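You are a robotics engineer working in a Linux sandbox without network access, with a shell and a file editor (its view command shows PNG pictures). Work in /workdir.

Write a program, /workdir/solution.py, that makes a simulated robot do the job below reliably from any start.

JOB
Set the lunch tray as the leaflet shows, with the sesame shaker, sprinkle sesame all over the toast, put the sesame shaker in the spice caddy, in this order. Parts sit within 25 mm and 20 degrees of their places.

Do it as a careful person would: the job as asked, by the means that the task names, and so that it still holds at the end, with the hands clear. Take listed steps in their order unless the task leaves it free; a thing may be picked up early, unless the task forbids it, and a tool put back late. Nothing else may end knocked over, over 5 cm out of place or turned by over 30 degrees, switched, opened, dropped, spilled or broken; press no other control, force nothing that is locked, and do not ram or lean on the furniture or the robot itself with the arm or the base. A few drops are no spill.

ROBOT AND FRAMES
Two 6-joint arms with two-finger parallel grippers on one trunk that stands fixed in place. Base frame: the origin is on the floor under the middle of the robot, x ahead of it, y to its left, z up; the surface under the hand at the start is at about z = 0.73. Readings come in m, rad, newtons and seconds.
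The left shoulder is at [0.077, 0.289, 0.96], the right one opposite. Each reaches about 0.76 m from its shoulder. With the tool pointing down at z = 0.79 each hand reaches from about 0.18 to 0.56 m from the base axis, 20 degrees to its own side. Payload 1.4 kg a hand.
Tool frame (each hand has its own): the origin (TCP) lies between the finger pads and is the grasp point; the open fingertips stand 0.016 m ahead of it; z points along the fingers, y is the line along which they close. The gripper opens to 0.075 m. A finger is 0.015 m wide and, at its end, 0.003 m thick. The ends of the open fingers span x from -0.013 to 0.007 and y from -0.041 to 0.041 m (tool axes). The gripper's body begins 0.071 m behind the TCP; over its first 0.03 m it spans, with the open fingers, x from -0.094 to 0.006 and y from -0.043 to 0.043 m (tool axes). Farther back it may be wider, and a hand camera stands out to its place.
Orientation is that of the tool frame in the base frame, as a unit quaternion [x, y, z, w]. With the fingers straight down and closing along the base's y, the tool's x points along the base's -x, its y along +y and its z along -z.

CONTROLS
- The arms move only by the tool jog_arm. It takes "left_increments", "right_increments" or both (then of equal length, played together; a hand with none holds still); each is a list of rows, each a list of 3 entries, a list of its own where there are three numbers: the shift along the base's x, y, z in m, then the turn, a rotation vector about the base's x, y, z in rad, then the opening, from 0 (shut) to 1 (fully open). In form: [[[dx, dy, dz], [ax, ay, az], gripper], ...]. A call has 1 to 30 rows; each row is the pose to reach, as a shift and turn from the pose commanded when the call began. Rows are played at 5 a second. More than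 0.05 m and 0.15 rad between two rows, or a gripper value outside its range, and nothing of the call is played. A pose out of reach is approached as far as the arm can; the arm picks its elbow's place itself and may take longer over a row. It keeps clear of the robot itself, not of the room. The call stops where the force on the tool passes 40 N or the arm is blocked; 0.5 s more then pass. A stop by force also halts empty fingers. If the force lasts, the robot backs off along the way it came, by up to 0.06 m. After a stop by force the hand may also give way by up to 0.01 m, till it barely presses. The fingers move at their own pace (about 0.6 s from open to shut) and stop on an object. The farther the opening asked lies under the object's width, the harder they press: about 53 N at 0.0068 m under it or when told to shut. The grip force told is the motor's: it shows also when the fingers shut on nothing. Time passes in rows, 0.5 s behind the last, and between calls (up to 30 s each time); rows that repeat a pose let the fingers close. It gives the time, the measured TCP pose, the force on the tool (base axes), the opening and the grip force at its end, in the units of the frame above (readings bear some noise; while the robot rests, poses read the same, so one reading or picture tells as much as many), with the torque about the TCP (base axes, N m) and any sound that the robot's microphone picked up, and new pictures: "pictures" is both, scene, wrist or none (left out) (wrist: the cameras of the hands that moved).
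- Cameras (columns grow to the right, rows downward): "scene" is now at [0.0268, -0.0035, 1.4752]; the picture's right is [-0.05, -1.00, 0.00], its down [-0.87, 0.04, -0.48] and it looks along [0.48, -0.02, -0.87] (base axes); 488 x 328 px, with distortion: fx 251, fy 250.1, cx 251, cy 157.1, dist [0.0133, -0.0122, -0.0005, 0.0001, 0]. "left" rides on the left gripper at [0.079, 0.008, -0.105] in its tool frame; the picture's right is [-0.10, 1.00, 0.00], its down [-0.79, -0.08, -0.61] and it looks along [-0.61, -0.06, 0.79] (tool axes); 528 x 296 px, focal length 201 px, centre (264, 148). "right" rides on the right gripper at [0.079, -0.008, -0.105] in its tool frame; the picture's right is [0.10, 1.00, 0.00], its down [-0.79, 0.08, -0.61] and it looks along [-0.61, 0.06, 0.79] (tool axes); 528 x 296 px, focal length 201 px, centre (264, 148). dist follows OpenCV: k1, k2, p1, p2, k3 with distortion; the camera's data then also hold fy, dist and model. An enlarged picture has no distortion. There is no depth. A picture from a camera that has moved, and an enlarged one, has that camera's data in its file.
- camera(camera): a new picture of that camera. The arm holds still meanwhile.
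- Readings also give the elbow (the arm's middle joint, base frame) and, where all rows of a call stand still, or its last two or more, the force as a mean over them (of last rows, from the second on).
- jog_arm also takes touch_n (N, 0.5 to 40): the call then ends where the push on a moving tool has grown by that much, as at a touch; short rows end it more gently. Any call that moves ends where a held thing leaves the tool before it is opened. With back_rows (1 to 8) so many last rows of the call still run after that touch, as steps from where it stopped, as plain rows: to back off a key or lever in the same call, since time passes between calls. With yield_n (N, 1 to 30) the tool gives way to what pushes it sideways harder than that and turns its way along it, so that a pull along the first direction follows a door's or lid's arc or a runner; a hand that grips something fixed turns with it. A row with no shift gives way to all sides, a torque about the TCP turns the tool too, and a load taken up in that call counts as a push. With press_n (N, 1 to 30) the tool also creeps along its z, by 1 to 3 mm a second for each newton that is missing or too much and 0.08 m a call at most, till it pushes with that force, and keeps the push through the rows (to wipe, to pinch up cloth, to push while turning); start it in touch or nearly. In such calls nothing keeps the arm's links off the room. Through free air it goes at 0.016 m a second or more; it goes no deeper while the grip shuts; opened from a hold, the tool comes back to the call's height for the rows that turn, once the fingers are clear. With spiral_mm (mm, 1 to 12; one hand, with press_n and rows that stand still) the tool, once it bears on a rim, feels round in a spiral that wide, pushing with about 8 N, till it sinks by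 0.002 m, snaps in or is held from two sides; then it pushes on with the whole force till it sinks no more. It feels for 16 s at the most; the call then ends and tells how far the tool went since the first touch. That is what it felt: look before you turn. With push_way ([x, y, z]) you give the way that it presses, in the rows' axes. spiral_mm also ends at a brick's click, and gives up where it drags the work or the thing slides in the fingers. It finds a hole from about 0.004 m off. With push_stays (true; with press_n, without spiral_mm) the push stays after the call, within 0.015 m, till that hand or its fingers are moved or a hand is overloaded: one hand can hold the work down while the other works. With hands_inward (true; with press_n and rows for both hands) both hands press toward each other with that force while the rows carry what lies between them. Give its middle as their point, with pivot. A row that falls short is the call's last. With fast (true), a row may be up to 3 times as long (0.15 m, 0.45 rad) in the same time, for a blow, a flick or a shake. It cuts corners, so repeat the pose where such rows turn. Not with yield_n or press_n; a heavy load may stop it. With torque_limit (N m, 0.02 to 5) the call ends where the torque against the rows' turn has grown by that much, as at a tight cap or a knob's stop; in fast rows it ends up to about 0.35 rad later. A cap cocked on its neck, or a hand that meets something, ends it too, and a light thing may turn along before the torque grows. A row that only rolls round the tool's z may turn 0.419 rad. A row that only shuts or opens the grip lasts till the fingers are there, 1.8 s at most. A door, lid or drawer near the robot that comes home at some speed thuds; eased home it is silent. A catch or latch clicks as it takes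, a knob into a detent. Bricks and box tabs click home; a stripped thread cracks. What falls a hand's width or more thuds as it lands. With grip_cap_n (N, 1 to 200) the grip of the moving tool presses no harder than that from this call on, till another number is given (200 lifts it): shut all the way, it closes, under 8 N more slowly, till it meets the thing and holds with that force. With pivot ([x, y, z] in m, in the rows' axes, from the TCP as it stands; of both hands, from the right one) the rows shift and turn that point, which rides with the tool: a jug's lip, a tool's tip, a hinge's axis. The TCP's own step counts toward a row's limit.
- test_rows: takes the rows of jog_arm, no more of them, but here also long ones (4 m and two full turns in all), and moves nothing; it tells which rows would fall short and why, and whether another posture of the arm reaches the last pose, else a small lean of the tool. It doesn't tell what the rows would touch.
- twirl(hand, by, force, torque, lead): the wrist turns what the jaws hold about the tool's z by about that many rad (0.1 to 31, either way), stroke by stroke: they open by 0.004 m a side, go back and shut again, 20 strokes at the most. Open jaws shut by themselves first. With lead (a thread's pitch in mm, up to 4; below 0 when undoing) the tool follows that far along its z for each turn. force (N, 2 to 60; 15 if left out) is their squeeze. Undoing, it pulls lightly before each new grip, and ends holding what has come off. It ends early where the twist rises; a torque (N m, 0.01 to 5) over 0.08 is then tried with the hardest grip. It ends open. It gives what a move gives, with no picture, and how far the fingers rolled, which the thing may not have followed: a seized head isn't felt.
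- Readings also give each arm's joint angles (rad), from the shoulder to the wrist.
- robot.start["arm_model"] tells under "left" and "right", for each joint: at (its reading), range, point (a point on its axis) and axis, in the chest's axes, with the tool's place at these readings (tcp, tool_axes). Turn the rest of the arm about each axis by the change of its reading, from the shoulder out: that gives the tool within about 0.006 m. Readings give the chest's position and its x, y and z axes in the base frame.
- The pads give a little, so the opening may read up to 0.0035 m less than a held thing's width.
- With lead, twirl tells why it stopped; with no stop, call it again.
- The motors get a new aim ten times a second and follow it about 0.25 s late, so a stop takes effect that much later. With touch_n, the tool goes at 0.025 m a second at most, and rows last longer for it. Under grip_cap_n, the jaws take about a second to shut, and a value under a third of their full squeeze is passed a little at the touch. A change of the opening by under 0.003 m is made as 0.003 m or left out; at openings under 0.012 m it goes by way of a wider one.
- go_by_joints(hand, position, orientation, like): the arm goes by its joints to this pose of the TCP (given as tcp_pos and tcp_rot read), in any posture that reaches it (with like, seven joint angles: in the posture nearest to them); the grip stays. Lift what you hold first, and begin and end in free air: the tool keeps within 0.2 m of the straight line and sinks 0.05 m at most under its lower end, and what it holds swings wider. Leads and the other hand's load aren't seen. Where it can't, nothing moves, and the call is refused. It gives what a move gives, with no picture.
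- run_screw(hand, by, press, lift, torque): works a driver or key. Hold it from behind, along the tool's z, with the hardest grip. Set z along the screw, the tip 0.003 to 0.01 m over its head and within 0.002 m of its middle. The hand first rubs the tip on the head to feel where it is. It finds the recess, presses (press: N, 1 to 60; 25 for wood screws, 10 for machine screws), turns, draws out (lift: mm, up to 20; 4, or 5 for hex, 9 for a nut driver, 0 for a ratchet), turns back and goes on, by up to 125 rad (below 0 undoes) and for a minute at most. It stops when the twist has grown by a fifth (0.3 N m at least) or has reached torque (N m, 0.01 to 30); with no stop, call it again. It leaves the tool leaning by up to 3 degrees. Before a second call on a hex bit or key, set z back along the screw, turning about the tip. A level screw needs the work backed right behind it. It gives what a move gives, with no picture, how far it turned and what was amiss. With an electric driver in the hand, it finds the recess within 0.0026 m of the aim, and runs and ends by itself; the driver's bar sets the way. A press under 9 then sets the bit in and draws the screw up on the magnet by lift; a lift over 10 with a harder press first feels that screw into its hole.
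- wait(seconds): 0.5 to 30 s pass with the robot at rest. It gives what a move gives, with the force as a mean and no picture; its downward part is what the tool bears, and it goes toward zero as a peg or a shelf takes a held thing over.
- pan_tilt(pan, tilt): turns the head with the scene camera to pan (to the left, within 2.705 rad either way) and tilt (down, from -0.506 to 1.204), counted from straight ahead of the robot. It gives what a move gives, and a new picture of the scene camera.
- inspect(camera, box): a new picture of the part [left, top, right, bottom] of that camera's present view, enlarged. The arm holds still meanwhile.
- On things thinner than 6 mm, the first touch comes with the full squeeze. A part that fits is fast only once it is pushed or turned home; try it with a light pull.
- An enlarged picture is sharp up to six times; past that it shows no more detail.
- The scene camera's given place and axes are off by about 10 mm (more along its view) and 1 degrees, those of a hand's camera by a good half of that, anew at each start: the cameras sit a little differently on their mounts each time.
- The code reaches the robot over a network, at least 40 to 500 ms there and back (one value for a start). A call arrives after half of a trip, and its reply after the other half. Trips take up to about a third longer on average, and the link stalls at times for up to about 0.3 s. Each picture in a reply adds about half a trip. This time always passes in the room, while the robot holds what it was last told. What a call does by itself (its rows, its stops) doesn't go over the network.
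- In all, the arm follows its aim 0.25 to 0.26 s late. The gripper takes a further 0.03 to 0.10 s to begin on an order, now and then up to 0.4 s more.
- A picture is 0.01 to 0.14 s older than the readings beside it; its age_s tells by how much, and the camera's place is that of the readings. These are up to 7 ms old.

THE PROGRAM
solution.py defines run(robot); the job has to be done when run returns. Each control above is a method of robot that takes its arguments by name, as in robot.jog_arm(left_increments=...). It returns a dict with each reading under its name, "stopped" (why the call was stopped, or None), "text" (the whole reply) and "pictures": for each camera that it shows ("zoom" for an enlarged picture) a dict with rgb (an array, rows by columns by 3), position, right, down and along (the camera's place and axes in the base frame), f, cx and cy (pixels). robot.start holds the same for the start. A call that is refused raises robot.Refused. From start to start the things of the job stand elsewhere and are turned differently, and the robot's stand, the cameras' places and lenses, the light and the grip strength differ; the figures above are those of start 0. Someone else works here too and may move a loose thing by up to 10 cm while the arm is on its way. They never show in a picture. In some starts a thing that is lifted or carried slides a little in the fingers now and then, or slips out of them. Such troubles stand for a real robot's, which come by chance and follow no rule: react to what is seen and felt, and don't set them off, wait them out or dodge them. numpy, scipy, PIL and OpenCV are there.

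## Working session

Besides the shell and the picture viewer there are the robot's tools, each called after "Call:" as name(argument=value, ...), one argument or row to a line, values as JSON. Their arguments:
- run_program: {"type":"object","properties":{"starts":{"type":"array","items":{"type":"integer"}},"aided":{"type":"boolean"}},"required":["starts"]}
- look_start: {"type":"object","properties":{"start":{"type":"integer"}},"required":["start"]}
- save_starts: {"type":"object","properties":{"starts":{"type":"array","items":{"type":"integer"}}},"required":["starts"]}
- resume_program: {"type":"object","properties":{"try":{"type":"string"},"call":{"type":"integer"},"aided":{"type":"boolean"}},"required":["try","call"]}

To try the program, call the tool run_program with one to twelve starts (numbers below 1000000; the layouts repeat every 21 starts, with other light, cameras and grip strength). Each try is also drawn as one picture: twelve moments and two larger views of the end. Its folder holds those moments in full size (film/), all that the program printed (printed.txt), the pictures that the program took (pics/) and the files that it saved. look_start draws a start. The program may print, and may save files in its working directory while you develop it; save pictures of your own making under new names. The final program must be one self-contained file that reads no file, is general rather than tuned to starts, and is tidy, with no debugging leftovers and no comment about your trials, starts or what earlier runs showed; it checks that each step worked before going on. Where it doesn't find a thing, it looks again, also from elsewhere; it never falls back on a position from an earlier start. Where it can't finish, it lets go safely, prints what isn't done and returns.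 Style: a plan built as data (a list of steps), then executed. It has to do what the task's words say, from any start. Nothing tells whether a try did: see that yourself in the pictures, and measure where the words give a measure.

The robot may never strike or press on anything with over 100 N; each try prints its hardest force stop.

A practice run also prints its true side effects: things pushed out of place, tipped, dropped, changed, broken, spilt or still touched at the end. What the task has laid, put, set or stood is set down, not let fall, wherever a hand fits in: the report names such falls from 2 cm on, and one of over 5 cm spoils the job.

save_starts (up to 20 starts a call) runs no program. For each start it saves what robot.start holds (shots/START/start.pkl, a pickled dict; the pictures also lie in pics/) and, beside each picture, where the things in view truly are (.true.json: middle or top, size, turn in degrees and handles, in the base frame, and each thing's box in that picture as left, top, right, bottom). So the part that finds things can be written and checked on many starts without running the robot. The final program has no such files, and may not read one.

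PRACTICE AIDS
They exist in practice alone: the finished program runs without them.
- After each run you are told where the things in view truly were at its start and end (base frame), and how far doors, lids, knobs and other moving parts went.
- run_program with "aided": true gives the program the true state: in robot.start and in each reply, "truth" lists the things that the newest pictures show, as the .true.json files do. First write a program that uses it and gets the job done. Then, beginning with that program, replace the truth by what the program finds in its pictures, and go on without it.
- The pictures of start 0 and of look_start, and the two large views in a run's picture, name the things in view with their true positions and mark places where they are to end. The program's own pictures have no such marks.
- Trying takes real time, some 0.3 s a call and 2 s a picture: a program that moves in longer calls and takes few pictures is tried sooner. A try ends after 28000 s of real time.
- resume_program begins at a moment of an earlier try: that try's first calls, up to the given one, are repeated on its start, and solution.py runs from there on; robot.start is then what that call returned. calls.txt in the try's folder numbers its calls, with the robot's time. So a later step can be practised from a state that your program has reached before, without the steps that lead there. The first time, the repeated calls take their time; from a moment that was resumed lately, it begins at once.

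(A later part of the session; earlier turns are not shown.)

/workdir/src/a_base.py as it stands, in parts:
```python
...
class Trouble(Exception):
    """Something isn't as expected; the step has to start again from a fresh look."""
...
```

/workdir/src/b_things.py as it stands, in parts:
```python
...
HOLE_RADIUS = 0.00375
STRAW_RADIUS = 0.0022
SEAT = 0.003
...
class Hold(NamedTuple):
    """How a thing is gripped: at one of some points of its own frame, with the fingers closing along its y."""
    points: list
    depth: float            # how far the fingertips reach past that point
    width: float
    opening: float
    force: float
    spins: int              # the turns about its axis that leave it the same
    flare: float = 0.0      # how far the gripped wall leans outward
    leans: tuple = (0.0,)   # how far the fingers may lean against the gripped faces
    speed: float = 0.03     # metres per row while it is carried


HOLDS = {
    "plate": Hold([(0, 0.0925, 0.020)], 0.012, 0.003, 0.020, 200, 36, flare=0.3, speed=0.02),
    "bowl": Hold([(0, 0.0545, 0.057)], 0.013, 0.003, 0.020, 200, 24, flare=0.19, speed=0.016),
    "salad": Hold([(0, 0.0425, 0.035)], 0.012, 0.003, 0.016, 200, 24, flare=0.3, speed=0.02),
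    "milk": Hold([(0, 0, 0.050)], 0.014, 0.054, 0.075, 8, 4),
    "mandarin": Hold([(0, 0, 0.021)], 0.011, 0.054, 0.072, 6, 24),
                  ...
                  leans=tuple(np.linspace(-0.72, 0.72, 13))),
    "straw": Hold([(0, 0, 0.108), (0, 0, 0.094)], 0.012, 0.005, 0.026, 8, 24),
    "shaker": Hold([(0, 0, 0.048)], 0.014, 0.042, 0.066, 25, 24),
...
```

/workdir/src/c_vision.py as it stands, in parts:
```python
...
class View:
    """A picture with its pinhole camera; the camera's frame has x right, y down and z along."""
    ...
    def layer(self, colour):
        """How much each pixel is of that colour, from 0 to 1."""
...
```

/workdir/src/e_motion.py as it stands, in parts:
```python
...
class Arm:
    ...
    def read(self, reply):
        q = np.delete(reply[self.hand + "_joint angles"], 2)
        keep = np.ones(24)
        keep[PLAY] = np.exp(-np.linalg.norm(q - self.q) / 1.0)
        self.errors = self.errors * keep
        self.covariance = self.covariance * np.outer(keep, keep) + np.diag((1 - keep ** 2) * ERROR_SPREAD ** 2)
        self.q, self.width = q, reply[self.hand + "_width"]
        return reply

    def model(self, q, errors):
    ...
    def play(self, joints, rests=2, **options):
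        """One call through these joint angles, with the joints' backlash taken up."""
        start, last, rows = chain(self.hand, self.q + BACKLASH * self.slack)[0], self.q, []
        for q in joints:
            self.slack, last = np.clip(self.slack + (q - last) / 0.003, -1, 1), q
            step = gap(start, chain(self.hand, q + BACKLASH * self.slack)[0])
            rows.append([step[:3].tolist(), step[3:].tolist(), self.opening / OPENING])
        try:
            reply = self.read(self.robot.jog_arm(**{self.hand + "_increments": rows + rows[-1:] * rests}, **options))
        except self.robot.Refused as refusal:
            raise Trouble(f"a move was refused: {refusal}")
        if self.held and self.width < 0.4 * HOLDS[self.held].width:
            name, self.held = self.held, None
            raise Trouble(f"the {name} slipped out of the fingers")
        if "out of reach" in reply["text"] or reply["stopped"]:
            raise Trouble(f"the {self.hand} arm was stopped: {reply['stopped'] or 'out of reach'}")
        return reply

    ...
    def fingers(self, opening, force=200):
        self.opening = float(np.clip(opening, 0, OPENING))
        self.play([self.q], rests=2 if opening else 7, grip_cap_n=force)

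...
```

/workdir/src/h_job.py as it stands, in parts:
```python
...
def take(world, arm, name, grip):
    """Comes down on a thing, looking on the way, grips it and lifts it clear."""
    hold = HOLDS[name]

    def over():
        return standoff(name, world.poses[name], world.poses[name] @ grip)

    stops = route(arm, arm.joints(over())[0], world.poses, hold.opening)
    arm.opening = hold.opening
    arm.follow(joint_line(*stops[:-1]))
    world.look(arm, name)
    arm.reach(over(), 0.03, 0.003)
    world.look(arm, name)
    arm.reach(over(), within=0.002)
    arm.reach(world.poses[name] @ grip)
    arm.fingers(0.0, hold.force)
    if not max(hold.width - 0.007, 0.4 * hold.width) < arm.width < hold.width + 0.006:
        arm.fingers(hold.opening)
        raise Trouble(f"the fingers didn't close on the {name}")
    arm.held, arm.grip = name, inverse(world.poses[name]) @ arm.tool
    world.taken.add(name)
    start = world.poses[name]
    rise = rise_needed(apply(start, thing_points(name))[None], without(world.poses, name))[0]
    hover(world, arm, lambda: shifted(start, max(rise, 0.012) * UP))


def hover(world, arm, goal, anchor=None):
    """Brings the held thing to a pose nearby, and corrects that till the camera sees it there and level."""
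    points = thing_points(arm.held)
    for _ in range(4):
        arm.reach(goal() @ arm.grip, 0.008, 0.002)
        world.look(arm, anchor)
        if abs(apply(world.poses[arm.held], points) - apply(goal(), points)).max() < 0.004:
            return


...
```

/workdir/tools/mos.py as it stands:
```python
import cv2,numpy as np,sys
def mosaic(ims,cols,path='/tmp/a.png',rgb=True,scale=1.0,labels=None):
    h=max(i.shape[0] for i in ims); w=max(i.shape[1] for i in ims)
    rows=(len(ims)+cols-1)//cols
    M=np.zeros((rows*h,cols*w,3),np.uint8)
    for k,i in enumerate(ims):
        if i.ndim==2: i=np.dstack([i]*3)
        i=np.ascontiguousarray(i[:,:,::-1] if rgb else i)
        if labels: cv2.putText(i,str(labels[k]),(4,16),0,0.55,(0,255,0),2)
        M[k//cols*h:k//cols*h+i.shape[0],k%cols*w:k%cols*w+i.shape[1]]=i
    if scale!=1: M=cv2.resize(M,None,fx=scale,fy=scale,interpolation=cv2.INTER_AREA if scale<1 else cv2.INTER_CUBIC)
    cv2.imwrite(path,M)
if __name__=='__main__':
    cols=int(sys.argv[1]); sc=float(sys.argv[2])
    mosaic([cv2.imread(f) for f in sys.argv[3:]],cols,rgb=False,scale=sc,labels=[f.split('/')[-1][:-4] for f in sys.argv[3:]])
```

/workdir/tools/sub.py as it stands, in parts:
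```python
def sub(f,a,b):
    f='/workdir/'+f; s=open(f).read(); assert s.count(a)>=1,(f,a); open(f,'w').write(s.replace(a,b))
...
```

```bash
cd /workdir; grep -h -A8 "TAKE straw" runs/01[1-8]_start*/log.txt | grep -E "TAKE|fingers" | cut -c1-200 | head -30; grep -n "def fingers" -A8 src_v1/*.py; grep -n '"straw": Hold' src_v1/*.py; ls runs/019_start0 | head -20 | tr '\n' ' '; ls runs/019_start0/*.json runs/019_start0/*.txt 2>/dev/null
```

```text
[167] TAKE straw right tilt 24 at [ -2.5   0.7 111.2] cpu 15
[176]   fingers 0.000 width 0.0043 grip 5.7 F [-3.9  0.2 -0.3]
[171] TAKE straw right tilt 34 at [ -3.    0.8 110.8] cpu 14
[183]   fingers 0.000 width 0.0041 grip 5.1 F [-3.1 -1.8 -0.1]
src_v1/e_motion.py:124:    def fingers(self, opening, force=200):
src_v1/e_motion.py-125-        self.opening = float(np.clip(opening, 0, OPENING))
src_v1/e_motion.py-126-        self.play([self.q], rests=2 if opening else 7, grip_cap_n=force)
src_v1/e_motion.py-127-
src_v1/e_motion.py-128-    def view(self, box=None):
src_v1/e_motion.py-129-        """What the hand's camera sees, all of it or enlarged, with the hand itself blocked out."""
src_v1/e_motion.py-130-        reply = self.robot.inspect(camera=self.hand, box=box) if box else self.robot.camera(camera=self.hand)
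src_v1/e_motion.py-131-        view = View(reply["pictures"]["zoom" if box else self.hand], self.gains, self.mount)
src_v1/e_motion.py-132-        margin = int(view.f / 70) + 1
src_v1/b_things.py:149:    "straw": Hold((0, 0, 0.108), 0.012, 0.006, 0.026, 8, 24),
calls.txt film film.png log.txt pics printed.txt solution.py v009.jpg v013.jpg v015.jpg v017.jpg v021.jpg v023.jpg v031.jpg v034.jpg v037.jpg v039.jpg v051.jpg v055.jpg v058.jpg runs/019_start0/calls.txt
runs/019_start0/log.txt
runs/019_start0/printed.txt
```

```bash
cd /workdir; cat tools/build.sh; cat > dev/t_grip.py <<'E'
def run(robot):
    def go(op,dz=0.0,**k):
        r=robot.jog_arm(right_increments=[[[0,0,dz],[0,0,0],op/0.075]]*4,**k)
        print(op,k,'w',r['right_width'],'g',r['right_grip_force'],r['stopped'],'t',r['clock'])
    for op in (0.0045,0.004,0.0035,0.003):
        go(op,grip_cap_n=200); go(op); go(0.016)
    go(0.0035); go(0.0035,0.03);  go(0.0035,-0.03); go(0.016)
E
tools/build.sh dev/t_grip.py
```

```text
#!/bin/bash
# usage: build.sh [extra dev file ...]  -> solution.py
cd /workdir; cat src/*.py "$@" > solution.py; python3 -m py_compile solution.py && wc -l solution.py
1614 solution.py
```

Call:
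resume_program(
  try="019_start0",
  call=174,
)

```text
start 0: the program ran to its end; ended at 385 s after 16 calls; force stops 0; side effects: ln straw broken; ln straw is still touched; picture: runs/020_start0/film.png
truly, at the start (base frame, m): lunch tray middle [0.417, -0.001, 0.738], turned -80.0 degrees; toast plate middle [0.366, 0.338, 0.74], turned -78.0 degrees; goulash bowl middle [0.3, -0.295, 0.758], turned -89.0 degrees; sprout salad dish middle [0.428, -0.292, 0.747], turned -99.0 degrees; small milk pack middle [0.253, -0.449, 0.766], turned -90.0 degrees; mandarin middle [0.439, -0.428, 0.75], turned 102.0 degrees; grape jelly cup middle [0.451, -0.569, 0.747], turned -43.0 degrees; school spoon middle [0.532, -0.384, 0.746], turned -102.0 degrees; drinking straw middle [0.583, -0.26, 0.797], turned -108.0 degrees; sesame shaker middle [0.607, 0.265, 0.773], turned 20.0 degrees; honey toast middle [0.367, 0.338, 0.743]; caddy top [0.589, 0.389, 0.735], turned -86.0 degrees; spoon rest middle [0.533, -0.377, 0.736], turned -102.0 degrees
truly, at the end (base frame, m): lunch tray middle [0.417, -0.001, 0.738], turned -80.0 degrees; toast plate middle [0.374, 0.06, 0.744], turned -57.0 degrees; goulash bowl middle [0.41, -0.11, 0.762], turned -99.0 degrees; sprout salad dish middle [0.499, -0.011, 0.751], turned -110.0 degrees; small milk pack middle [0.528, -0.113, 0.77], turned -79.0 degrees; mandarin middle [0.439, -0.428, 0.75], turned 102.0 degrees; school spoon middle [0.532, -0.384, 0.746], turned -102.0 degrees; drinking straw middle [0.584, -0.263, 0.797], turned -117.0 degrees; sesame shaker middle [0.607, 0.265, 0.773], turned 20.0 degrees; honey toast middle [0.372, 0.058, 0.747]; caddy top [0.589, 0.389, 0.735], turned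 -86.0 degrees; straw holder middle [0.585, -0.26, 0.747], turned -108.0 degrees; spoon rest middle [0.533, -0.377, 0.736], turned -102.0 degrees; school lunch leaflet middle [0.763, -0.006, 0.863], turned -87.0 degrees
0.0045 {'grip_cap_n': 200} w 0.0043 g 4.6 None t 358.9
0.0045 {} w 0.0043 g 4.3 None t 360.5
0.016 {} w 0.0164 g 0.1 None t 362.4
0.004 {'grip_cap_n': 200} w 0.0043 g 0.2 stopped in row 3 (right hand): the held thing left the tool; the commanded pose is now the measured one t 363.7
0.004 {} w 0.0043 g 0.0 None t 365.3
0.016 {} w 0.0164 g 0.0 None t 367.2
0.0035 {'grip_cap_n': 200} w 0.0027 g 0.5 None t 369.1
0.0035 {} w 0.0027 g 0.8 None t 370.8
0.016 {} w 0.016 g 0.1 None t 372.6
0.003 {'grip_cap_n': 200} w 0.0039 g 0.1 None t 374.5
0.003 {} w 0.0039 g 0.0 None t 376.2
0.016 {} w 0.016 g 0.1 None t 378.0
0.0035 {} w 0.0035 g 0.1 None t 379.9
0.0035 {} w 0.0035 g 0.0 None t 381.7
0.0035 {} w 0.0035 g 0.0 None t 383.3
0.016 {} w 0.0156 g 0.2 None t 385.2
```

```bash
cd /workdir; cat > dev/t_grip.py <<'E'
def run(robot):
    n=[0]
    def pic():
        r=robot.inspect(camera='right',box=[204,100,324,168]); n[0]+=1
        cv2.imwrite('g%d.png'%n[0],r['pictures']['zoom']['rgb'][...,::-1])
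        for t in r.get('truth',[]):
            if t['name']=='drinking straw': print({k:v for k,v in t.items() if k not in('name','box')})
    def go(op,dz=0.0,**k):
        r=robot.jog_arm(right_increments=[[[0,0,dz],[0,0,0],op/0.075]]*4,**k)
        print(op,k,'w',r['right_width'],'g',r['right_grip_force'],r['stopped'],'t',r['clock'])
    pic()
    for op in (0.0045,0.004,):
        go(op,grip_cap_n=200); pic(); go(0.016); pic()
E
tools/build.sh dev/t_grip.py
```

```text
1620 solution.py
```

Call:
resume_program(
  try="019_start0",
  call=174,
  aided=true,
)

```text
start 0: the program ran to its end; ended at 367 s after 9 calls; force stops 0; side effects: ln straw broken; picture: runs/021_start0/film.png
truly, at the start (base frame, m): lunch tray middle [0.417, -0.001, 0.738], turned -80.0 degrees; toast plate middle [0.366, 0.338, 0.74], turned -78.0 degrees; goulash bowl middle [0.3, -0.295, 0.758], turned -89.0 degrees; sprout salad dish middle [0.428, -0.292, 0.747], turned -99.0 degrees; small milk pack middle [0.253, -0.449, 0.766], turned -90.0 degrees; mandarin middle [0.439, -0.428, 0.75], turned 102.0 degrees; grape jelly cup middle [0.451, -0.569, 0.747], turned -43.0 degrees; school spoon middle [0.532, -0.384, 0.746], turned -102.0 degrees; drinking straw middle [0.583, -0.26, 0.797], turned -108.0 degrees; sesame shaker middle [0.607, 0.265, 0.773], turned 20.0 degrees; honey toast middle [0.367, 0.338, 0.743]; caddy top [0.589, 0.389, 0.735], turned -86.0 degrees; spoon rest middle [0.533, -0.377, 0.736], turned -102.0 degrees
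truly, at the end (base frame, m): lunch tray middle [0.417, -0.001, 0.738], turned -80.0 degrees; toast plate middle [0.374, 0.06, 0.744], turned -57.0 degrees; goulash bowl middle [0.41, -0.11, 0.762], turned -99.0 degrees; sprout salad dish middle [0.499, -0.011, 0.751], turned -110.0 degrees; small milk pack middle [0.528, -0.113, 0.77], turned -79.0 degrees; mandarin middle [0.439, -0.428, 0.75], turned 102.0 degrees; school spoon middle [0.532, -0.384, 0.746], turned -102.0 degrees; drinking straw middle [0.581, -0.26, 0.798], turned -111.0 degrees; sesame shaker middle [0.607, 0.265, 0.773], turned 20.0 degrees; honey toast middle [0.372, 0.058, 0.747]; caddy top [0.589, 0.389, 0.735], turned -86.0 degrees; straw holder middle [0.583, -0.26, 0.747], turned -108.0 degrees; spoon rest middle [0.533, -0.377, 0.736], turned -102.0 degrees; school lunch leaflet middle [0.763, -0.006, 0.863], turned -87.0 degrees
{'centre': [0.583, -0.26, 0.797], 'size': [0.006, 0.006, 0.125], 'yaw': -108.0, 'tilt': 0, 'foot_top_z': [0.735, 0.86]}
0.0045 {'grip_cap_n': 200} w 0.0043 g 4.3 None t 359.4
{'centre': [0.583, -0.261, 0.798], 'size': [0.006, 0.006, 0.125], 'yaw': -108.0, 'tilt': 0, 'foot_top_z': [0.735, 0.86]}
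0.016 {} w 0.0164 g 0.3 None t 361.9
{'centre': [0.583, -0.259, 0.798], 'size': [0.006, 0.006, 0.125], 'yaw': -108.0, 'tilt': 1, 'foot_top_z': [0.735, 0.86]}
0.004 {'grip_cap_n': 200} w 0.0047 g 0.1 stopped in row 3 (right hand): the held thing left the tool; the commanded pose is now the measured one t 363.9
{'centre': [0.581, -0.26, 0.798], 'size': [0.006, 0.006, 0.125], 'yaw': -111.0, 'tilt': 3, 'foot_top_z': [0.735, 0.86]}
0.016 {} w 0.0156 g 0.0 None t 366.4
{'centre': [0.581, -0.26, 0.798], 'size': [0.006, 0.006, 0.125], 'yaw': -111.0, 'tilt': 3, 'foot_top_z': [0.735, 0.86]}
```

```bash
cd /workdir; python3 tools/mos.py 3 0.9 runs/021_start0/g*.png
```

```text
(no output)
```

View /tmp/a.png

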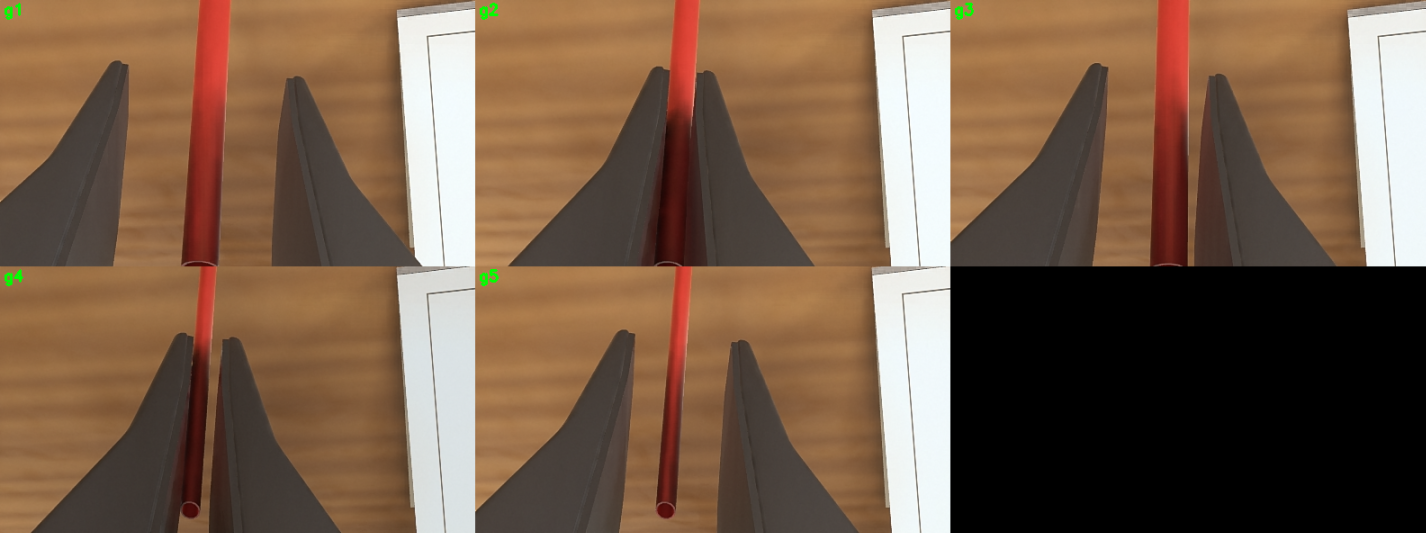

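```bash
cd /workdir; cat > dev/t_grip.py <<'E'
def run(robot):
    def go(op,n=3,**k):
        r=robot.jog_arm(right_increments=[[[0,0,0],[0,0,0],op/0.075]]*n,**k)
        return '%.1f/%.1f%s '%(r['right_width']*1000,r['right_grip_force'],'!' if r['stopped'] else '')
    for cap in (2,3,4,5,6,7.5):
        s=''
        for k in range(5):
            s+=go(0,8,grip_cap_n=cap); go((0.026,0.016,0.02,0.013,0.03)[k])
        print(cap,s)
E
tools/build.sh dev/t_grip.py
```

```text
1616 solution.py
```

Call:
resume_program(
  try="019_start0",
  call=174,
)

```text
start 0: the program ran to its end; ended at 510 s after 60 calls; force stops 0; side effects: ln straw broken; picture: runs/022_start0/film.png
truly, at the start (base frame, m): lunch tray middle [0.417, -0.001, 0.738], turned -80.0 degrees; toast plate middle [0.366, 0.338, 0.74], turned -78.0 degrees; goulash bowl middle [0.3, -0.295, 0.758], turned -89.0 degrees; sprout salad dish middle [0.428, -0.292, 0.747], turned -99.0 degrees; small milk pack middle [0.253, -0.449, 0.766], turned -90.0 degrees; mandarin middle [0.439, -0.428, 0.75], turned 102.0 degrees; grape jelly cup middle [0.451, -0.569, 0.747], turned -43.0 degrees; school spoon middle [0.532, -0.384, 0.746], turned -102.0 degrees; drinking straw middle [0.583, -0.26, 0.797], turned -108.0 degrees; sesame shaker middle [0.607, 0.265, 0.773], turned 20.0 degrees; honey toast middle [0.367, 0.338, 0.743]; caddy top [0.589, 0.389, 0.735], turned -86.0 degrees; spoon rest middle [0.533, -0.377, 0.736], turned -102.0 degrees
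truly, at the end (base frame, m): lunch tray middle [0.417, -0.001, 0.738], turned -80.0 degrees; toast plate middle [0.374, 0.06, 0.744], turned -57.0 degrees; goulash bowl middle [0.41, -0.11, 0.762], turned -99.0 degrees; sprout salad dish middle [0.499, -0.011, 0.751], turned -110.0 degrees; small milk pack middle [0.528, -0.113, 0.77], turned -79.0 degrees; mandarin middle [0.439, -0.428, 0.75], turned 102.0 degrees; school spoon middle [0.532, -0.384, 0.746], turned -102.0 degrees; drinking straw middle [0.601, -0.267, 0.797], turned -19.0 degrees; sesame shaker middle [0.607, 0.265, 0.773], turned 20.0 degrees; honey toast middle [0.372, 0.058, 0.747]; caddy top [0.589, 0.389, 0.735], turned -86.0 degrees; straw holder middle [0.594, -0.264, 0.747], turned -103.0 degrees; spoon rest middle [0.533, -0.377, 0.736], turned -102.0 degrees; school lunch leaflet middle [0.763, -0.006, 0.863], turned -87.0 degrees
2 1.6/33.0 2.3/1.7 2.7/1.7 2.7/1.5 2.7/1.4 
3 2.0/5.9 2.0/6.4 2.0/6.3 2.0/6.7 2.0/5.9 
4 1.6/30.7 1.6/18.9 2.0/7.7 2.0/7.9 2.0/7.6 
5 1.6/32.5 0.4/52.8 0.0/40.9 0.0/31.1 0.0/0.1 
6 0.0/10.3 0.0/30.9 0.0/0.2 0.0/30.4 0.0/0.0 
7.5 0.0/9.8 0.0/30.2 0.0/0.1 0.0/31.0 0.0/0.1
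```

```bash
cd /workdir; cat > dev/t_grip.py <<'E'
def run(robot):
    def go(op,n=3,**k):
        r=robot.jog_arm(right_increments=[[[0,0,0],[0,0,0],op/0.075]]*n,**k)
        return '%.1f/%.1f%s '%(r['right_width']*1000,r['right_grip_force'],'!' if r['stopped'] else '')
    for op in (6,5.6,5.3,5.0,4.7,4.4,4.1,3.8,3.5,3.2):
        s=''
        for k in range(4):
            s+=go(op/1000,6,grip_cap_n=(4,200)[k%2 and op>4.5]); go((0.026,0.016,0.02,0.013,0.03)[k])
        print(op,s)
E
tools/build.sh dev/t_grip.py
```

```text
1616 solution.py
```

Call:
resume_program(
  try="019_start0",
  call=174,
)

```text
start 0: the program ran to its end; ended at 527 s after 80 calls; force stops 0; side effects: ln straw broken; ln straw is still touched; picture: runs/023_start0/film.png
truly, at the start (base frame, m): lunch tray middle [0.417, -0.001, 0.738], turned -80.0 degrees; toast plate middle [0.366, 0.338, 0.74], turned -78.0 degrees; goulash bowl middle [0.3, -0.295, 0.758], turned -89.0 degrees; sprout salad dish middle [0.428, -0.292, 0.747], turned -99.0 degrees; small milk pack middle [0.253, -0.449, 0.766], turned -90.0 degrees; mandarin middle [0.439, -0.428, 0.75], turned 102.0 degrees; grape jelly cup middle [0.451, -0.569, 0.747], turned -43.0 degrees; school spoon middle [0.532, -0.384, 0.746], turned -102.0 degrees; drinking straw middle [0.583, -0.26, 0.797], turned -108.0 degrees; sesame shaker middle [0.607, 0.265, 0.773], turned 20.0 degrees; honey toast middle [0.367, 0.338, 0.743]; caddy top [0.589, 0.389, 0.735], turned -86.0 degrees; spoon rest middle [0.533, -0.377, 0.736], turned -102.0 degrees
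truly, at the end (base frame, m): lunch tray middle [0.417, -0.001, 0.738], turned -80.0 degrees; toast plate middle [0.374, 0.06, 0.744], turned -57.0 degrees; goulash bowl middle [0.41, -0.11, 0.762], turned -99.0 degrees; sprout salad dish middle [0.499, -0.011, 0.751], turned -110.0 degrees; small milk pack middle [0.528, -0.113, 0.77], turned -79.0 degrees; mandarin middle [0.439, -0.428, 0.75], turned 102.0 degrees; school spoon middle [0.532, -0.384, 0.746], turned -102.0 degrees; drinking straw middle [0.582, -0.263, 0.797], turned -118.0 degrees; sesame shaker middle [0.607, 0.265, 0.773], turned 20.0 degrees; honey toast middle [0.372, 0.058, 0.747]; caddy top [0.589, 0.389, 0.735], turned -86.0 degrees; straw holder middle [0.583, -0.26, 0.747], turned -108.0 degrees; spoon rest middle [0.533, -0.377, 0.736], turned -102.0 degrees; school lunch leaflet middle [0.763, -0.006, 0.863], turned -87.0 degrees
6 5.5/0.9 5.5/1.4 6.6/0.1 5.5/0.0 
5.6 5.1/0.3 5.9/0.0 4.7/0.0 5.5/0.1 
5.3 5.1/0.1 5.9/0.0 4.3/0.0 5.1/0.0 
5.0 5.1/0.1 4.3/0.0 5.9/0.0 5.5/0.1 
4.7 3.9/0.1 4.3/0.0 4.7/0.1 5.5/0.2 
4.4 4.3/0.1 4.3/0.1 4.7/0.1 3.9/0.1 
4.1 3.9/0.0 3.5/0.1 3.1/0.1 4.3/0.0 
3.8 4.7/0.0 3.5/0.1 4.7/0.1 3.1/0.0 
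3.5 4.3/0.0 3.5/0.0 3.9/0.0 4.3/0.2 
3.2 2.7/2.0 3.1/0.1 4.3/0.0 3.1/0.1
```

```bash
cd /workdir; cat > dev/t_grip.py <<'E'
def run(robot):
    def go(op,n=3,**k):
        r=robot.jog_arm(right_increments=[[[0,0,0],[0,0,0],op/0.075]]*n,**k)
        return '%.1f/%.1f%s '%(r['right_width']*1000,r['right_grip_force'],'!' if r['stopped'] else '')
    for op in (5.5,5.0,4.6,4.2,3.8,3.4,3.0):
        s=''
        for k in range(6):
            s+=go(op/1000,6,grip_cap_n=3); go((0.026,0.016,0.02,0.013,0.03,0.016)[k])
        print(op,s)
E
tools/build.sh dev/t_grip.py
```

```text
1616 solution.py
```

Call:
resume_program(
  try="019_start0",
  call=174,
)

```text
start 0: the program ran to its end; ended at 547 s after 84 calls; force stops 0; side effects: ln straw broken; ln straw is still touched; picture: runs/024_start0/film.png
truly, at the start (base frame, m): lunch tray middle [0.417, -0.001, 0.738], turned -80.0 degrees; toast plate middle [0.366, 0.338, 0.74], turned -78.0 degrees; goulash bowl middle [0.3, -0.295, 0.758], turned -89.0 degrees; sprout salad dish middle [0.428, -0.292, 0.747], turned -99.0 degrees; small milk pack middle [0.253, -0.449, 0.766], turned -90.0 degrees; mandarin middle [0.439, -0.428, 0.75], turned 102.0 degrees; grape jelly cup middle [0.451, -0.569, 0.747], turned -43.0 degrees; school spoon middle [0.532, -0.384, 0.746], turned -102.0 degrees; drinking straw middle [0.583, -0.26, 0.797], turned -108.0 degrees; sesame shaker middle [0.607, 0.265, 0.773], turned 20.0 degrees; honey toast middle [0.367, 0.338, 0.743]; caddy top [0.589, 0.389, 0.735], turned -86.0 degrees; spoon rest middle [0.533, -0.377, 0.736], turned -102.0 degrees
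truly, at the end (base frame, m): lunch tray middle [0.417, -0.001, 0.738], turned -80.0 degrees; toast plate middle [0.374, 0.06, 0.744], turned -57.0 degrees; goulash bowl middle [0.41, -0.11, 0.762], turned -99.0 degrees; sprout salad dish middle [0.499, -0.011, 0.751], turned -110.0 degrees; small milk pack middle [0.528, -0.113, 0.77], turned -79.0 degrees; mandarin middle [0.439, -0.428, 0.75], turned 102.0 degrees; school spoon middle [0.532, -0.384, 0.746], turned -102.0 degrees; drinking straw middle [0.579, -0.264, 0.797], turned -117.0 degrees; sesame shaker middle [0.607, 0.265, 0.773], turned 20.0 degrees; honey toast middle [0.372, 0.058, 0.747]; caddy top [0.589, 0.389, 0.735], turned -86.0 degrees; straw holder middle [0.583, -0.26, 0.747], turned -108.0 degrees; spoon rest middle [0.533, -0.377, 0.736], turned -102.0 degrees; school lunch leaflet middle [0.763, -0.006, 0.863], turned -87.0 degrees
5.5 5.5/0.9 5.5/0.5 5.9/0.1 4.7/0.5 6.2/0.0 5.1/0.1 
5.0 4.3/0.1 4.7/0.1 5.5/0.0 5.5/0.0 4.7/0.1 5.9/0.1 
4.6 4.3/0.0 5.5/0.1 3.9/0.0 3.5/0.1 5.5/0.1 3.5/0.0 
4.2 4.3/0.1 3.5/0.1 5.1/0.1 3.5/0.1 5.1/0.1 3.1/0.0 
3.8 3.1/0.1 4.3/0.0 4.7/0.0 3.1/0.1 4.7/0.0 3.1/0.0 
3.4 2.7/0.5 3.5/0.1 4.3/0.0 4.3/0.1 4.3/0.1 2.7/0.1 
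3.0 3.5/0.0 2.7/0.3 3.5/0.1 2.7/0.2 2.7/0.7 3.1/0.0
```

```bash
cd /workdir; cat > dev/t_grip.py <<'E'
def run(robot):
    def thick():
        r=robot.inspect(camera='right',box=[220,95,308,145]); v=View(r['pictures']['zoom'])
        return v.layer('red')[10:30].sum(1).mean()
    def go(op,n=3,**k):
        r=robot.jog_arm(right_increments=[[[0,0,0],[0,0,0],op/0.075]]*n,**k)
        return '%.1f/%.1f%s'%(r['right_width']*1000,r['right_grip_force'],'!' if r['stopped'] else '')
    t0=thick()
    for op in (6.3,6.3,6.3,6,6,6,5.7,5.7,5.7,5.4,5.4,5.4,5.1,5.1,5.1,4.8,4.8,4.8,4.5,4.5,4.5):
        a=go(op/1000,6,grip_cap_n=3); b=thick()/t0*6; go(0.016); c=thick()/t0*6
        print(op,a,'%.1f %.1f'%(b,c),end=' | ')
        if c<4: break
E
tools/build.sh dev/t_grip.py
```

```text
1619 solution.py
```

Call:
resume_program(
  try="019_start0",
  call=174,
)

```text
start 0: the program ran to its end; ended at 369 s after 9 calls; force stops 0; side effects: ln straw broken; ln straw is still touched; picture: runs/025_start0/film.png
truly, at the start (base frame, m): lunch tray middle [0.417, -0.001, 0.738], turned -80.0 degrees; toast plate middle [0.366, 0.338, 0.74], turned -78.0 degrees; goulash bowl middle [0.3, -0.295, 0.758], turned -89.0 degrees; sprout salad dish middle [0.428, -0.292, 0.747], turned -99.0 degrees; small milk pack middle [0.253, -0.449, 0.766], turned -90.0 degrees; mandarin middle [0.439, -0.428, 0.75], turned 102.0 degrees; grape jelly cup middle [0.451, -0.569, 0.747], turned -43.0 degrees; school spoon middle [0.532, -0.384, 0.746], turned -102.0 degrees; drinking straw middle [0.583, -0.26, 0.797], turned -108.0 degrees; sesame shaker middle [0.607, 0.265, 0.773], turned 20.0 degrees; honey toast middle [0.367, 0.338, 0.743]; caddy top [0.589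, 0.389, 0.735], turned -86.0 degrees; spoon rest middle [0.533, -0.377, 0.736], turned -102.0 degrees
truly, at the end (base frame, m): lunch tray middle [0.417, -0.001, 0.738], turned -80.0 degrees; toast plate middle [0.374, 0.06, 0.744], turned -57.0 degrees; goulash bowl middle [0.41, -0.11, 0.762], turned -99.0 degrees; sprout salad dish middle [0.499, -0.011, 0.751], turned -110.0 degrees; small milk pack middle [0.528, -0.113, 0.77], turned -79.0 degrees; mandarin middle [0.439, -0.428, 0.75], turned 102.0 degrees; school spoon middle [0.532, -0.384, 0.746], turned -102.0 degrees; drinking straw middle [0.583, -0.264, 0.797], turned -110.0 degrees; sesame shaker middle [0.607, 0.265, 0.773], turned 20.0 degrees; honey toast middle [0.372, 0.058, 0.747]; caddy top [0.589, 0.389, 0.735], turned -86.0 degrees; straw holder middle [0.583, -0.26, 0.747], turned -108.0 degrees; spoon rest middle [0.533, -0.377, 0.736], turned -102.0 degrees; school lunch leaflet middle [0.763, -0.006, 0.863], turned -87.0 degrees
6.3 5.9/0.1 5.8 5.7 | 6.3 6.6/0.1 3.2 3.2 |
```

```bash
cd /workdir; cat > dev/t_grip.py <<'E'
def run(robot):
    def thick():
        r=robot.inspect(camera='right',box=[220,95,308,145]); v=View(r['pictures']['zoom'])
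        return v.layer('red')[10:30].sum(1).mean()
    def go(op,n=3,**k):
        r=robot.jog_arm(right_increments=[[[0,0,0],[0,0,0],op/0.075]]*n,**k)
        return '%.1f/%.1f%s'%(r['right_width']*1000,r['right_grip_force'],'!' if r['stopped'] else '')
    t0=thick()
    for op in (5.5,)*8+(5.0,)*8+(4.5,)*8:
        a=go(op/1000,6,grip_cap_n=3); go(0.026); c=thick()/t0*6
        print(op,a,end=' | ')
        if c<4: print('BROKE'); break
E
tools/build.sh dev/t_grip.py
```

```text
1619 solution.py
```

Call:
resume_program(
  try="019_start0",
  call=174,
)

```text
start 0: the program ran to its end; ended at 412 s after 31 calls; force stops 0; side effects: ln straw broken; picture: runs/026_start0/film.png
truly, at the start (base frame, m): lunch tray middle [0.417, -0.001, 0.738], turned -80.0 degrees; toast plate middle [0.366, 0.338, 0.74], turned -78.0 degrees; goulash bowl middle [0.3, -0.295, 0.758], turned -89.0 degrees; sprout salad dish middle [0.428, -0.292, 0.747], turned -99.0 degrees; small milk pack middle [0.253, -0.449, 0.766], turned -90.0 degrees; mandarin middle [0.439, -0.428, 0.75], turned 102.0 degrees; grape jelly cup middle [0.451, -0.569, 0.747], turned -43.0 degrees; school spoon middle [0.532, -0.384, 0.746], turned -102.0 degrees; drinking straw middle [0.583, -0.26, 0.797], turned -108.0 degrees; sesame shaker middle [0.607, 0.265, 0.773], turned 20.0 degrees; honey toast middle [0.367, 0.338, 0.743]; caddy top [0.589, 0.389, 0.735], turned -86.0 degrees; spoon rest middle [0.533, -0.377, 0.736], turned -102.0 degrees
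truly, at the end (base frame, m): lunch tray middle [0.417, -0.001, 0.738], turned -80.0 degrees; toast plate middle [0.374, 0.06, 0.744], turned -57.0 degrees; goulash bowl middle [0.41, -0.11, 0.762], turned -99.0 degrees; sprout salad dish middle [0.499, -0.011, 0.751], turned -110.0 degrees; small milk pack middle [0.528, -0.113, 0.77], turned -79.0 degrees; mandarin middle [0.439, -0.428, 0.75], turned 102.0 degrees; school spoon middle [0.532, -0.384, 0.746], turned -102.0 degrees; drinking straw middle [0.583, -0.264, 0.797], turned -120.0 degrees; sesame shaker middle [0.607, 0.265, 0.773], turned 20.0 degrees; honey toast middle [0.372, 0.058, 0.747]; caddy top [0.589, 0.389, 0.735], turned -86.0 degrees; straw holder middle [0.583, -0.259, 0.747], turned -108.0 degrees; spoon rest middle [0.533, -0.377, 0.736], turned -102.0 degrees; school lunch leaflet middle [0.763, -0.006, 0.863], turned -87.0 degrees
5.5 5.9/0.1 | 5.5 5.5/0.1 | 5.5 5.1/2.0 | 5.5 5.5/0.6 | 5.5 5.1/2.0 | 5.5 5.9/0.0 | 5.5 5.9/0.0 | 5.5 5.5/1.5 | 5.0 5.1/2.0 | 5.0 5.9/0.0 | BROKE
```

```bash
cd /workdir; cat > dev/t_grip.py <<'E'
def run(robot):
    def go(op,n=3,dz=0,**k):
        r=robot.jog_arm(left_increments=[[[0,0,dz],[0,0,0],op/75]]*n,**k)
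        return r['left_width']*1000,r['clock'],r['left_grip_force']
    s=1
    for cap in (200,3):
        print('cap',cap)
        for st in ((75,68,60,55,50,45,40,35,30,26,20,16,12,9.5) if cap==200 else (40,35,30,26,23,20,18,16,14,12,10,9.5)):
            a=go(st,grip_cap_n=cap); s=-s; b=go(6,1,0.003*s); c=robot.wait(seconds=0.5)['left_width']*1000; d=robot.wait(seconds=1.5)['left_width']*1000
            print('%.0f>%.1f(%.2f,%.1f)>%.1f>%.1f'%(a[0],b[0],b[1]-a[1],b[2],c,d),end=' ')
E
tools/build.sh dev/t_grip.py
```

```text
1617 solution.py
```

Call:
resume_program(
  try="019_start0",
  call=174,
)

```text
start 0: the program ran to its end; ended at 535 s after 104 calls; force stops 0; side effects: none; picture: runs/027_start0/film.png
truly, at the start (base frame, m): lunch tray middle [0.417, -0.001, 0.738], turned -80.0 degrees; toast plate middle [0.366, 0.338, 0.74], turned -78.0 degrees; goulash bowl middle [0.3, -0.295, 0.758], turned -89.0 degrees; sprout salad dish middle [0.428, -0.292, 0.747], turned -99.0 degrees; small milk pack middle [0.253, -0.449, 0.766], turned -90.0 degrees; mandarin middle [0.439, -0.428, 0.75], turned 102.0 degrees; grape jelly cup middle [0.451, -0.569, 0.747], turned -43.0 degrees; school spoon middle [0.532, -0.384, 0.746], turned -102.0 degrees; drinking straw middle [0.583, -0.26, 0.797], turned -108.0 degrees; sesame shaker middle [0.607, 0.265, 0.773], turned 20.0 degrees; honey toast middle [0.367, 0.338, 0.743]; caddy top [0.589, 0.389, 0.735], turned -86.0 degrees; spoon rest middle [0.533, -0.377, 0.736], turned -102.0 degrees
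truly, at the end (base frame, m): lunch tray middle [0.417, -0.001, 0.738], turned -80.0 degrees; toast plate middle [0.374, 0.06, 0.744], turned -57.0 degrees; goulash bowl middle [0.41, -0.11, 0.762], turned -99.0 degrees; sprout salad dish middle [0.499, -0.011, 0.751], turned -110.0 degrees; small milk pack middle [0.528, -0.113, 0.77], turned -79.0 degrees; mandarin middle [0.439, -0.428, 0.75], turned 102.0 degrees; school spoon middle [0.532, -0.384, 0.746], turned -102.0 degrees; drinking straw middle [0.583, -0.26, 0.797], turned -108.0 degrees; sesame shaker middle [0.607, 0.265, 0.773], turned 20.0 degrees; honey toast middle [0.372, 0.058, 0.747]; caddy top [0.589, 0.389, 0.735], turned -86.0 degrees; straw holder middle [0.583, -0.26, 0.747], turned -108.0 degrees; spoon rest middle [0.533, -0.377, 0.736], turned -102.0 degrees; school lunch leaflet middle [0.763, -0.006, 0.863], turned -87.0 degrees
cap 200
75>5.1(1.50,0.0)>5.1>5.1 68>7.0(1.60,0.1)>7.0>7.0 60>6.2(1.60,0.1)>6.2>6.2 55>5.5(1.60,0.1)>5.5>5.5 50>5.1(1.60,0.2)>5.1>5.1 45>5.9(1.60,0.0)>5.9>5.9 40>5.9(1.10,0.0)>5.9>5.9 35>5.9(1.10,0.1)>5.9>5.9 30>5.9(1.60,0.0)>5.9>5.9 26>5.9(1.60,0.0)>5.9>5.9 20>5.9(1.10,0.1)>5.9>5.9 16>6.2(1.00,0.0)>6.2>6.2 12>6.2(1.50,0.1)>6.2>6.2 10>6.2(1.60,0.1)>6.2>6.2 cap 3
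40>27.3(1.30,0.0)>1.2>6.6 35>17.2(1.50,0.2)>5.9>5.9 30>19.9(1.10,0.1)>5.5>5.5 26>14.4(1.10,0.0)>7.0>7.0 23>3.5(1.60,0.0)>5.5>5.5 21>7.0(1.20,0.0)>7.0>7.0 18>5.9(1.50,0.0)>5.9>5.9 16>3.5(1.20,0.0)>5.1>5.1 14>6.2(1.60,0.1)>6.2>6.2 12>5.5(1.60,0.1)>5.5>5.5 9>6.2(1.60,0.0)>6.2>6.2 9>5.1(1.60,0.1)>5.1>5.1
```

```bash
cd /workdir; cat > dev/t_grip.py <<'E'
def run(robot):
    def thick():
        r=robot.inspect(camera='right',box=[220,95,308,145]); v=View(r['pictures']['zoom'])
        return v.layer('red')[10:30].sum(1).mean()
    def go(op,n=3,dz=0,hand='left',**k):
        r=robot.jog_arm(**{hand+'_increments':[[[0,0,dz],[0,0,0],op/75]]*n},**k)
        return '%.1f/%.1f%s'%(r[hand+'_width']*1000,r[hand+'_grip_force'],'!' if r['stopped'] else '')
    for st in (26,16,9):
        for n in (1,4):
            s=''
            for k in range(5):
                go(st,grip_cap_n=200); s+=go(5,n)[:3]+' '
            print(st,n,s,end='| ')
    print()
    t0=thick()
    for st,op in ((9,5.4),)*5+((9,5.0),)*6+((26,5.0),)*6+((16,5.0),)*6+((9,4.6),)*6+((9,4.2),)*6:
        go(st,hand='right',grip_cap_n=200); a=go(op,2,hand='right'); go(26,hand='right'); c=thick()/t0*6
        print(st,op,a,end=' | ')
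        if c<4: print('BROKE'); break
E
tools/build.sh dev/t_grip.py
```

```text
1626 solution.py
```

Call:
resume_program(
  try="019_start0",
  call=174,
)

```text
start 0: the program ran to its end; ended at 508 s after 101 calls; force stops 0; side effects: ln straw broken; ln straw is still touched; picture: runs/028_start0/film.png
truly, at the start (base frame, m): lunch tray middle [0.417, -0.001, 0.738], turned -80.0 degrees; toast plate middle [0.366, 0.338, 0.74], turned -78.0 degrees; goulash bowl middle [0.3, -0.295, 0.758], turned -89.0 degrees; sprout salad dish middle [0.428, -0.292, 0.747], turned -99.0 degrees; small milk pack middle [0.253, -0.449, 0.766], turned -90.0 degrees; mandarin middle [0.439, -0.428, 0.75], turned 102.0 degrees; grape jelly cup middle [0.451, -0.569, 0.747], turned -43.0 degrees; school spoon middle [0.532, -0.384, 0.746], turned -102.0 degrees; drinking straw middle [0.583, -0.26, 0.797], turned -108.0 degrees; sesame shaker middle [0.607, 0.265, 0.773], turned 20.0 degrees; honey toast middle [0.367, 0.338, 0.743]; caddy top [0.589, 0.389, 0.735], turned -86.0 degrees; spoon rest middle [0.533, -0.377, 0.736], turned -102.0 degrees
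truly, at the end (base frame, m): lunch tray middle [0.417, -0.001, 0.738], turned -80.0 degrees; toast plate middle [0.374, 0.06, 0.744], turned -57.0 degrees; goulash bowl middle [0.41, -0.11, 0.762], turned -99.0 degrees; sprout salad dish middle [0.499, -0.011, 0.751], turned -110.0 degrees; small milk pack middle [0.528, -0.113, 0.77], turned -79.0 degrees; mandarin middle [0.439, -0.428, 0.75], turned 102.0 degrees; school spoon middle [0.532, -0.384, 0.746], turned -102.0 degrees; drinking straw middle [0.582, -0.266, 0.797], turned -123.0 degrees; sesame shaker middle [0.607, 0.265, 0.773], turned 20.0 degrees; honey toast middle [0.372, 0.058, 0.747]; caddy top [0.589, 0.389, 0.735], turned -86.0 degrees; straw holder middle [0.583, -0.26, 0.747], turned -108.0 degrees; spoon rest middle [0.533, -0.377, 0.736], turned -102.0 degrees; school lunch leaflet middle [0.763, -0.006, 0.863], turned -87.0 degrees
26 1 5.5 4.7 5.1 4.3 4.3 | 26 4 4.3 4.7 5.5 5.5 4.7 | 16 1 5.1 3.9 4.3 4.3 4.3 | 16 4 4.7 5.1 5.9 5.5 5.5 | 9 1 5.1 4.3 5.1 4.7 5.9 | 9 4 5.9 5.9 5.9 3.9 4.3 | 
9 5.4 5.5/1.7 | 9 5.4 5.1/1.3 | 9 5.4 5.1/1.7 | 9 5.4 5.1/1.6 | 9 5.4 5.1/1.5 | 9 5.0 4.7/2.5 | 9 5.0 5.1/1.3! | 9 5.0 4.7/2.3 | 9 5.0 4.7/2.9 | 9 5.0 4.3/0.0 | BROKE
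```

```bash
cd /workdir; cat > dev/t_grip.py <<'E'
def run(robot):
    def thick():
        r=robot.inspect(camera='right',box=[220,95,308,145]); v=View(r['pictures']['zoom'])
        return v.layer('red')[10:30].sum(1).mean()
    def go(op,n=3,dz=0,hand='left',**k):
        r=robot.jog_arm(**{hand+'_increments':[[[0,0,dz],[0,0,0],op/75]]*n},**k)
        return '%.1f/%.1f%s'%(r[hand+'_width']*1000,r[hand+'_grip_force'],'!' if r['stopped'] else '')
    for op,dz in ((5.4,0.003),(6,0),(6,0.003),(5.4,0),(6.3,0),(9,0)):
        s=''
        for k in range(8):
            go(16,grip_cap_n=200); s+=go(op,1,dz*(-1)**k)[:3]+' '
        print(op,dz,s)
    t0=thick()
    for st,op in ((16,5.7),)*15+((16,5.4),)*30:
        go(st,hand='right',grip_cap_n=200)
        if thick()/t0*6<4: print('BROKE'); break
        print(go(op,2,hand='right'),end=' ')
E
tools/build.sh dev/t_grip.py
```

```text
1624 solution.py
```

Call:
resume_program(
  try="019_start0",
  call=174,
)

```text
start 0: the program ran to its end; ended at 751 s after 232 calls; force stops 0; side effects: ln straw is still touched; picture: runs/029_start0/film.png
truly, at the start (base frame, m): lunch tray middle [0.417, -0.001, 0.738], turned -80.0 degrees; toast plate middle [0.366, 0.338, 0.74], turned -78.0 degrees; goulash bowl middle [0.3, -0.295, 0.758], turned -89.0 degrees; sprout salad dish middle [0.428, -0.292, 0.747], turned -99.0 degrees; small milk pack middle [0.253, -0.449, 0.766], turned -90.0 degrees; mandarin middle [0.439, -0.428, 0.75], turned 102.0 degrees; grape jelly cup middle [0.451, -0.569, 0.747], turned -43.0 degrees; school spoon middle [0.532, -0.384, 0.746], turned -102.0 degrees; drinking straw middle [0.583, -0.26, 0.797], turned -108.0 degrees; sesame shaker middle [0.607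, 0.265, 0.773], turned 20.0 degrees; honey toast middle [0.367, 0.338, 0.743]; caddy top [0.589, 0.389, 0.735], turned -86.0 degrees; spoon rest middle [0.533, -0.377, 0.736], turned -102.0 degrees
truly, at the end (base frame, m): lunch tray middle [0.417, -0.001, 0.738], turned -80.0 degrees; toast plate middle [0.374, 0.06, 0.744], turned -57.0 degrees; goulash bowl middle [0.41, -0.11, 0.762], turned -99.0 degrees; sprout salad dish middle [0.499, -0.011, 0.751], turned -110.0 degrees; small milk pack middle [0.528, -0.113, 0.77], turned -79.0 degrees; mandarin middle [0.439, -0.428, 0.75], turned 102.0 degrees; school spoon middle [0.532, -0.384, 0.746], turned -102.0 degrees; drinking straw middle [0.582, -0.26, 0.798], turned -120.0 degrees; sesame shaker middle [0.607, 0.265, 0.773], turned 20.0 degrees; honey toast middle [0.372, 0.058, 0.747]; caddy top [0.589, 0.389, 0.735], turned -86.0 degrees; straw holder middle [0.585, -0.26, 0.747], turned -108.0 degrees; spoon rest middle [0.533, -0.377, 0.736], turned -102.0 degrees; school lunch leaflet middle [0.763, -0.006, 0.863], turned -87.0 degrees
5.4 0.003 5.5 4.7 5.1 6.2 6.2 4.3 4.7 5.5 
6 0 5.5 6.6 5.1 5.9 6.2 6.2 6.2 6.6 
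6 0.003 7.0 5.9 5.5 5.5 6.6 5.1 6.2 6.6 
5.4 0 5.1 6.2 6.2 6.2 4.7 5.5 5.1 6.2 
6.3 0 6.6 5.5 7.0 5.9 5.9 5.5 7.4 6.6 
9 0 9.4 8.6 8.6 9.4 9.0 9.7 9.7 9.4 
5.5/0.8 5.5/0.8 5.1/1.0 6.2/0.0 6.6/0.1 5.5/0.9 5.5/1.2 5.1/1.4 6.2/0.0 5.1/1.6 6.2/0.1 6.6/0.0 5.5/1.4 5.1/2.1 6.2/0.0 6.2/0.1 5.1/2.8 5.9/0.1 5.9/0.7 5.9/0.9 5.9/1.1 5.9/1.4 5.9/1.5 5.9/1.4 5.9/1.8 5.9/0.9 5.5/1.6 5.5/2.2 5.5/2.3 5.5/2.0 5.1/2.4 5.1/2.1 5.9/0.4 5.9/1.1 5.9/0.7 5.9/0.9 5.9/1.6 5.9/1.3 5.9/1.1 5.9/0.7 5.9/1.6 5.9/1.0 5.9/1.0 5.9/1.2 5.9/1.9
```

```bash
cd /workdir
cat > /tmp/e.py <<'E'
exec(open('tools/sub.py').read())
sub('src/b_things.py','STRAW_RADIUS = 0.0022','STRAW_RADIUS = 0.0028')
sub('src/b_things.py','''    speed: float = 0.03     # metres per row while it is carried
''','''    speed: float = 0.03     # metres per row while it is carried
    shut: float = 0.0       # the opening asked, for a thing that the first touch of a shutting grip would crush
''')
sub('src/b_things.py','0.012, 0.005, 0.026, 8, 24),','0.012, 0.006, 0.026, 200, 24, shut=0.0055),')
sub('src/e_motion.py','''        self.q, self.width = q, reply[self.hand + "_width"]
        return reply
''','''        self.q, self.width, self.squeeze = q, reply[self.hand + "_width"], reply[self.hand + "_grip_force"]
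        return reply

    def feels(self, name, least=0.35):
        """Whether the fingers press on something as wide as the named thing."""
        width = HOLDS[name].width
        return self.squeeze > least and max(width - 0.007, 0.4 * width) < self.width < width + 0.006
''')
sub('src/e_motion.py','''        if self.held and self.width < 0.4 * HOLDS[self.held].width:
''','''        if self.held and not self.feels(self.held):
''')
sub('src/e_motion.py','''        if "out of reach" in reply["text"] or reply["stopped"]:
''','''        if "out of reach" in reply["text"] or reply["stopped"] and "grip_cap_n" not in options:
''')
sub('src/h_job.py','''    arm.fingers(0.0, hold.force)
    if not max(hold.width - 0.007, 0.4 * hold.width) < arm.width < hold.width + 0.006:
        arm.fingers(hold.opening)
        raise Trouble(f"the fingers didn't close on the {name}")
''','''    close_on(arm, name)
''')
sub('src/h_job.py','''def hover(world''','''def close_on(arm, name):
    """Grips a thing; a light grip on a thin one lands differently each time, and is made anew till it holds."""
    hold = HOLDS[name]
    for _ in range(10 if hold.shut else 1):
        if hold.shut:
            arm.fingers(hold.shut + 0.01)
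        arm.fingers(hold.shut, hold.force)
        if arm.feels(name, 0.85):
            return
    arm.fingers(hold.opening)
    raise Trouble(f"the fingers didn't close on the {name}")


def hover(world''')
E
python3 /tmp/e.py; tools/build.sh dev/log.py
```

```text
1725 solution.py
```

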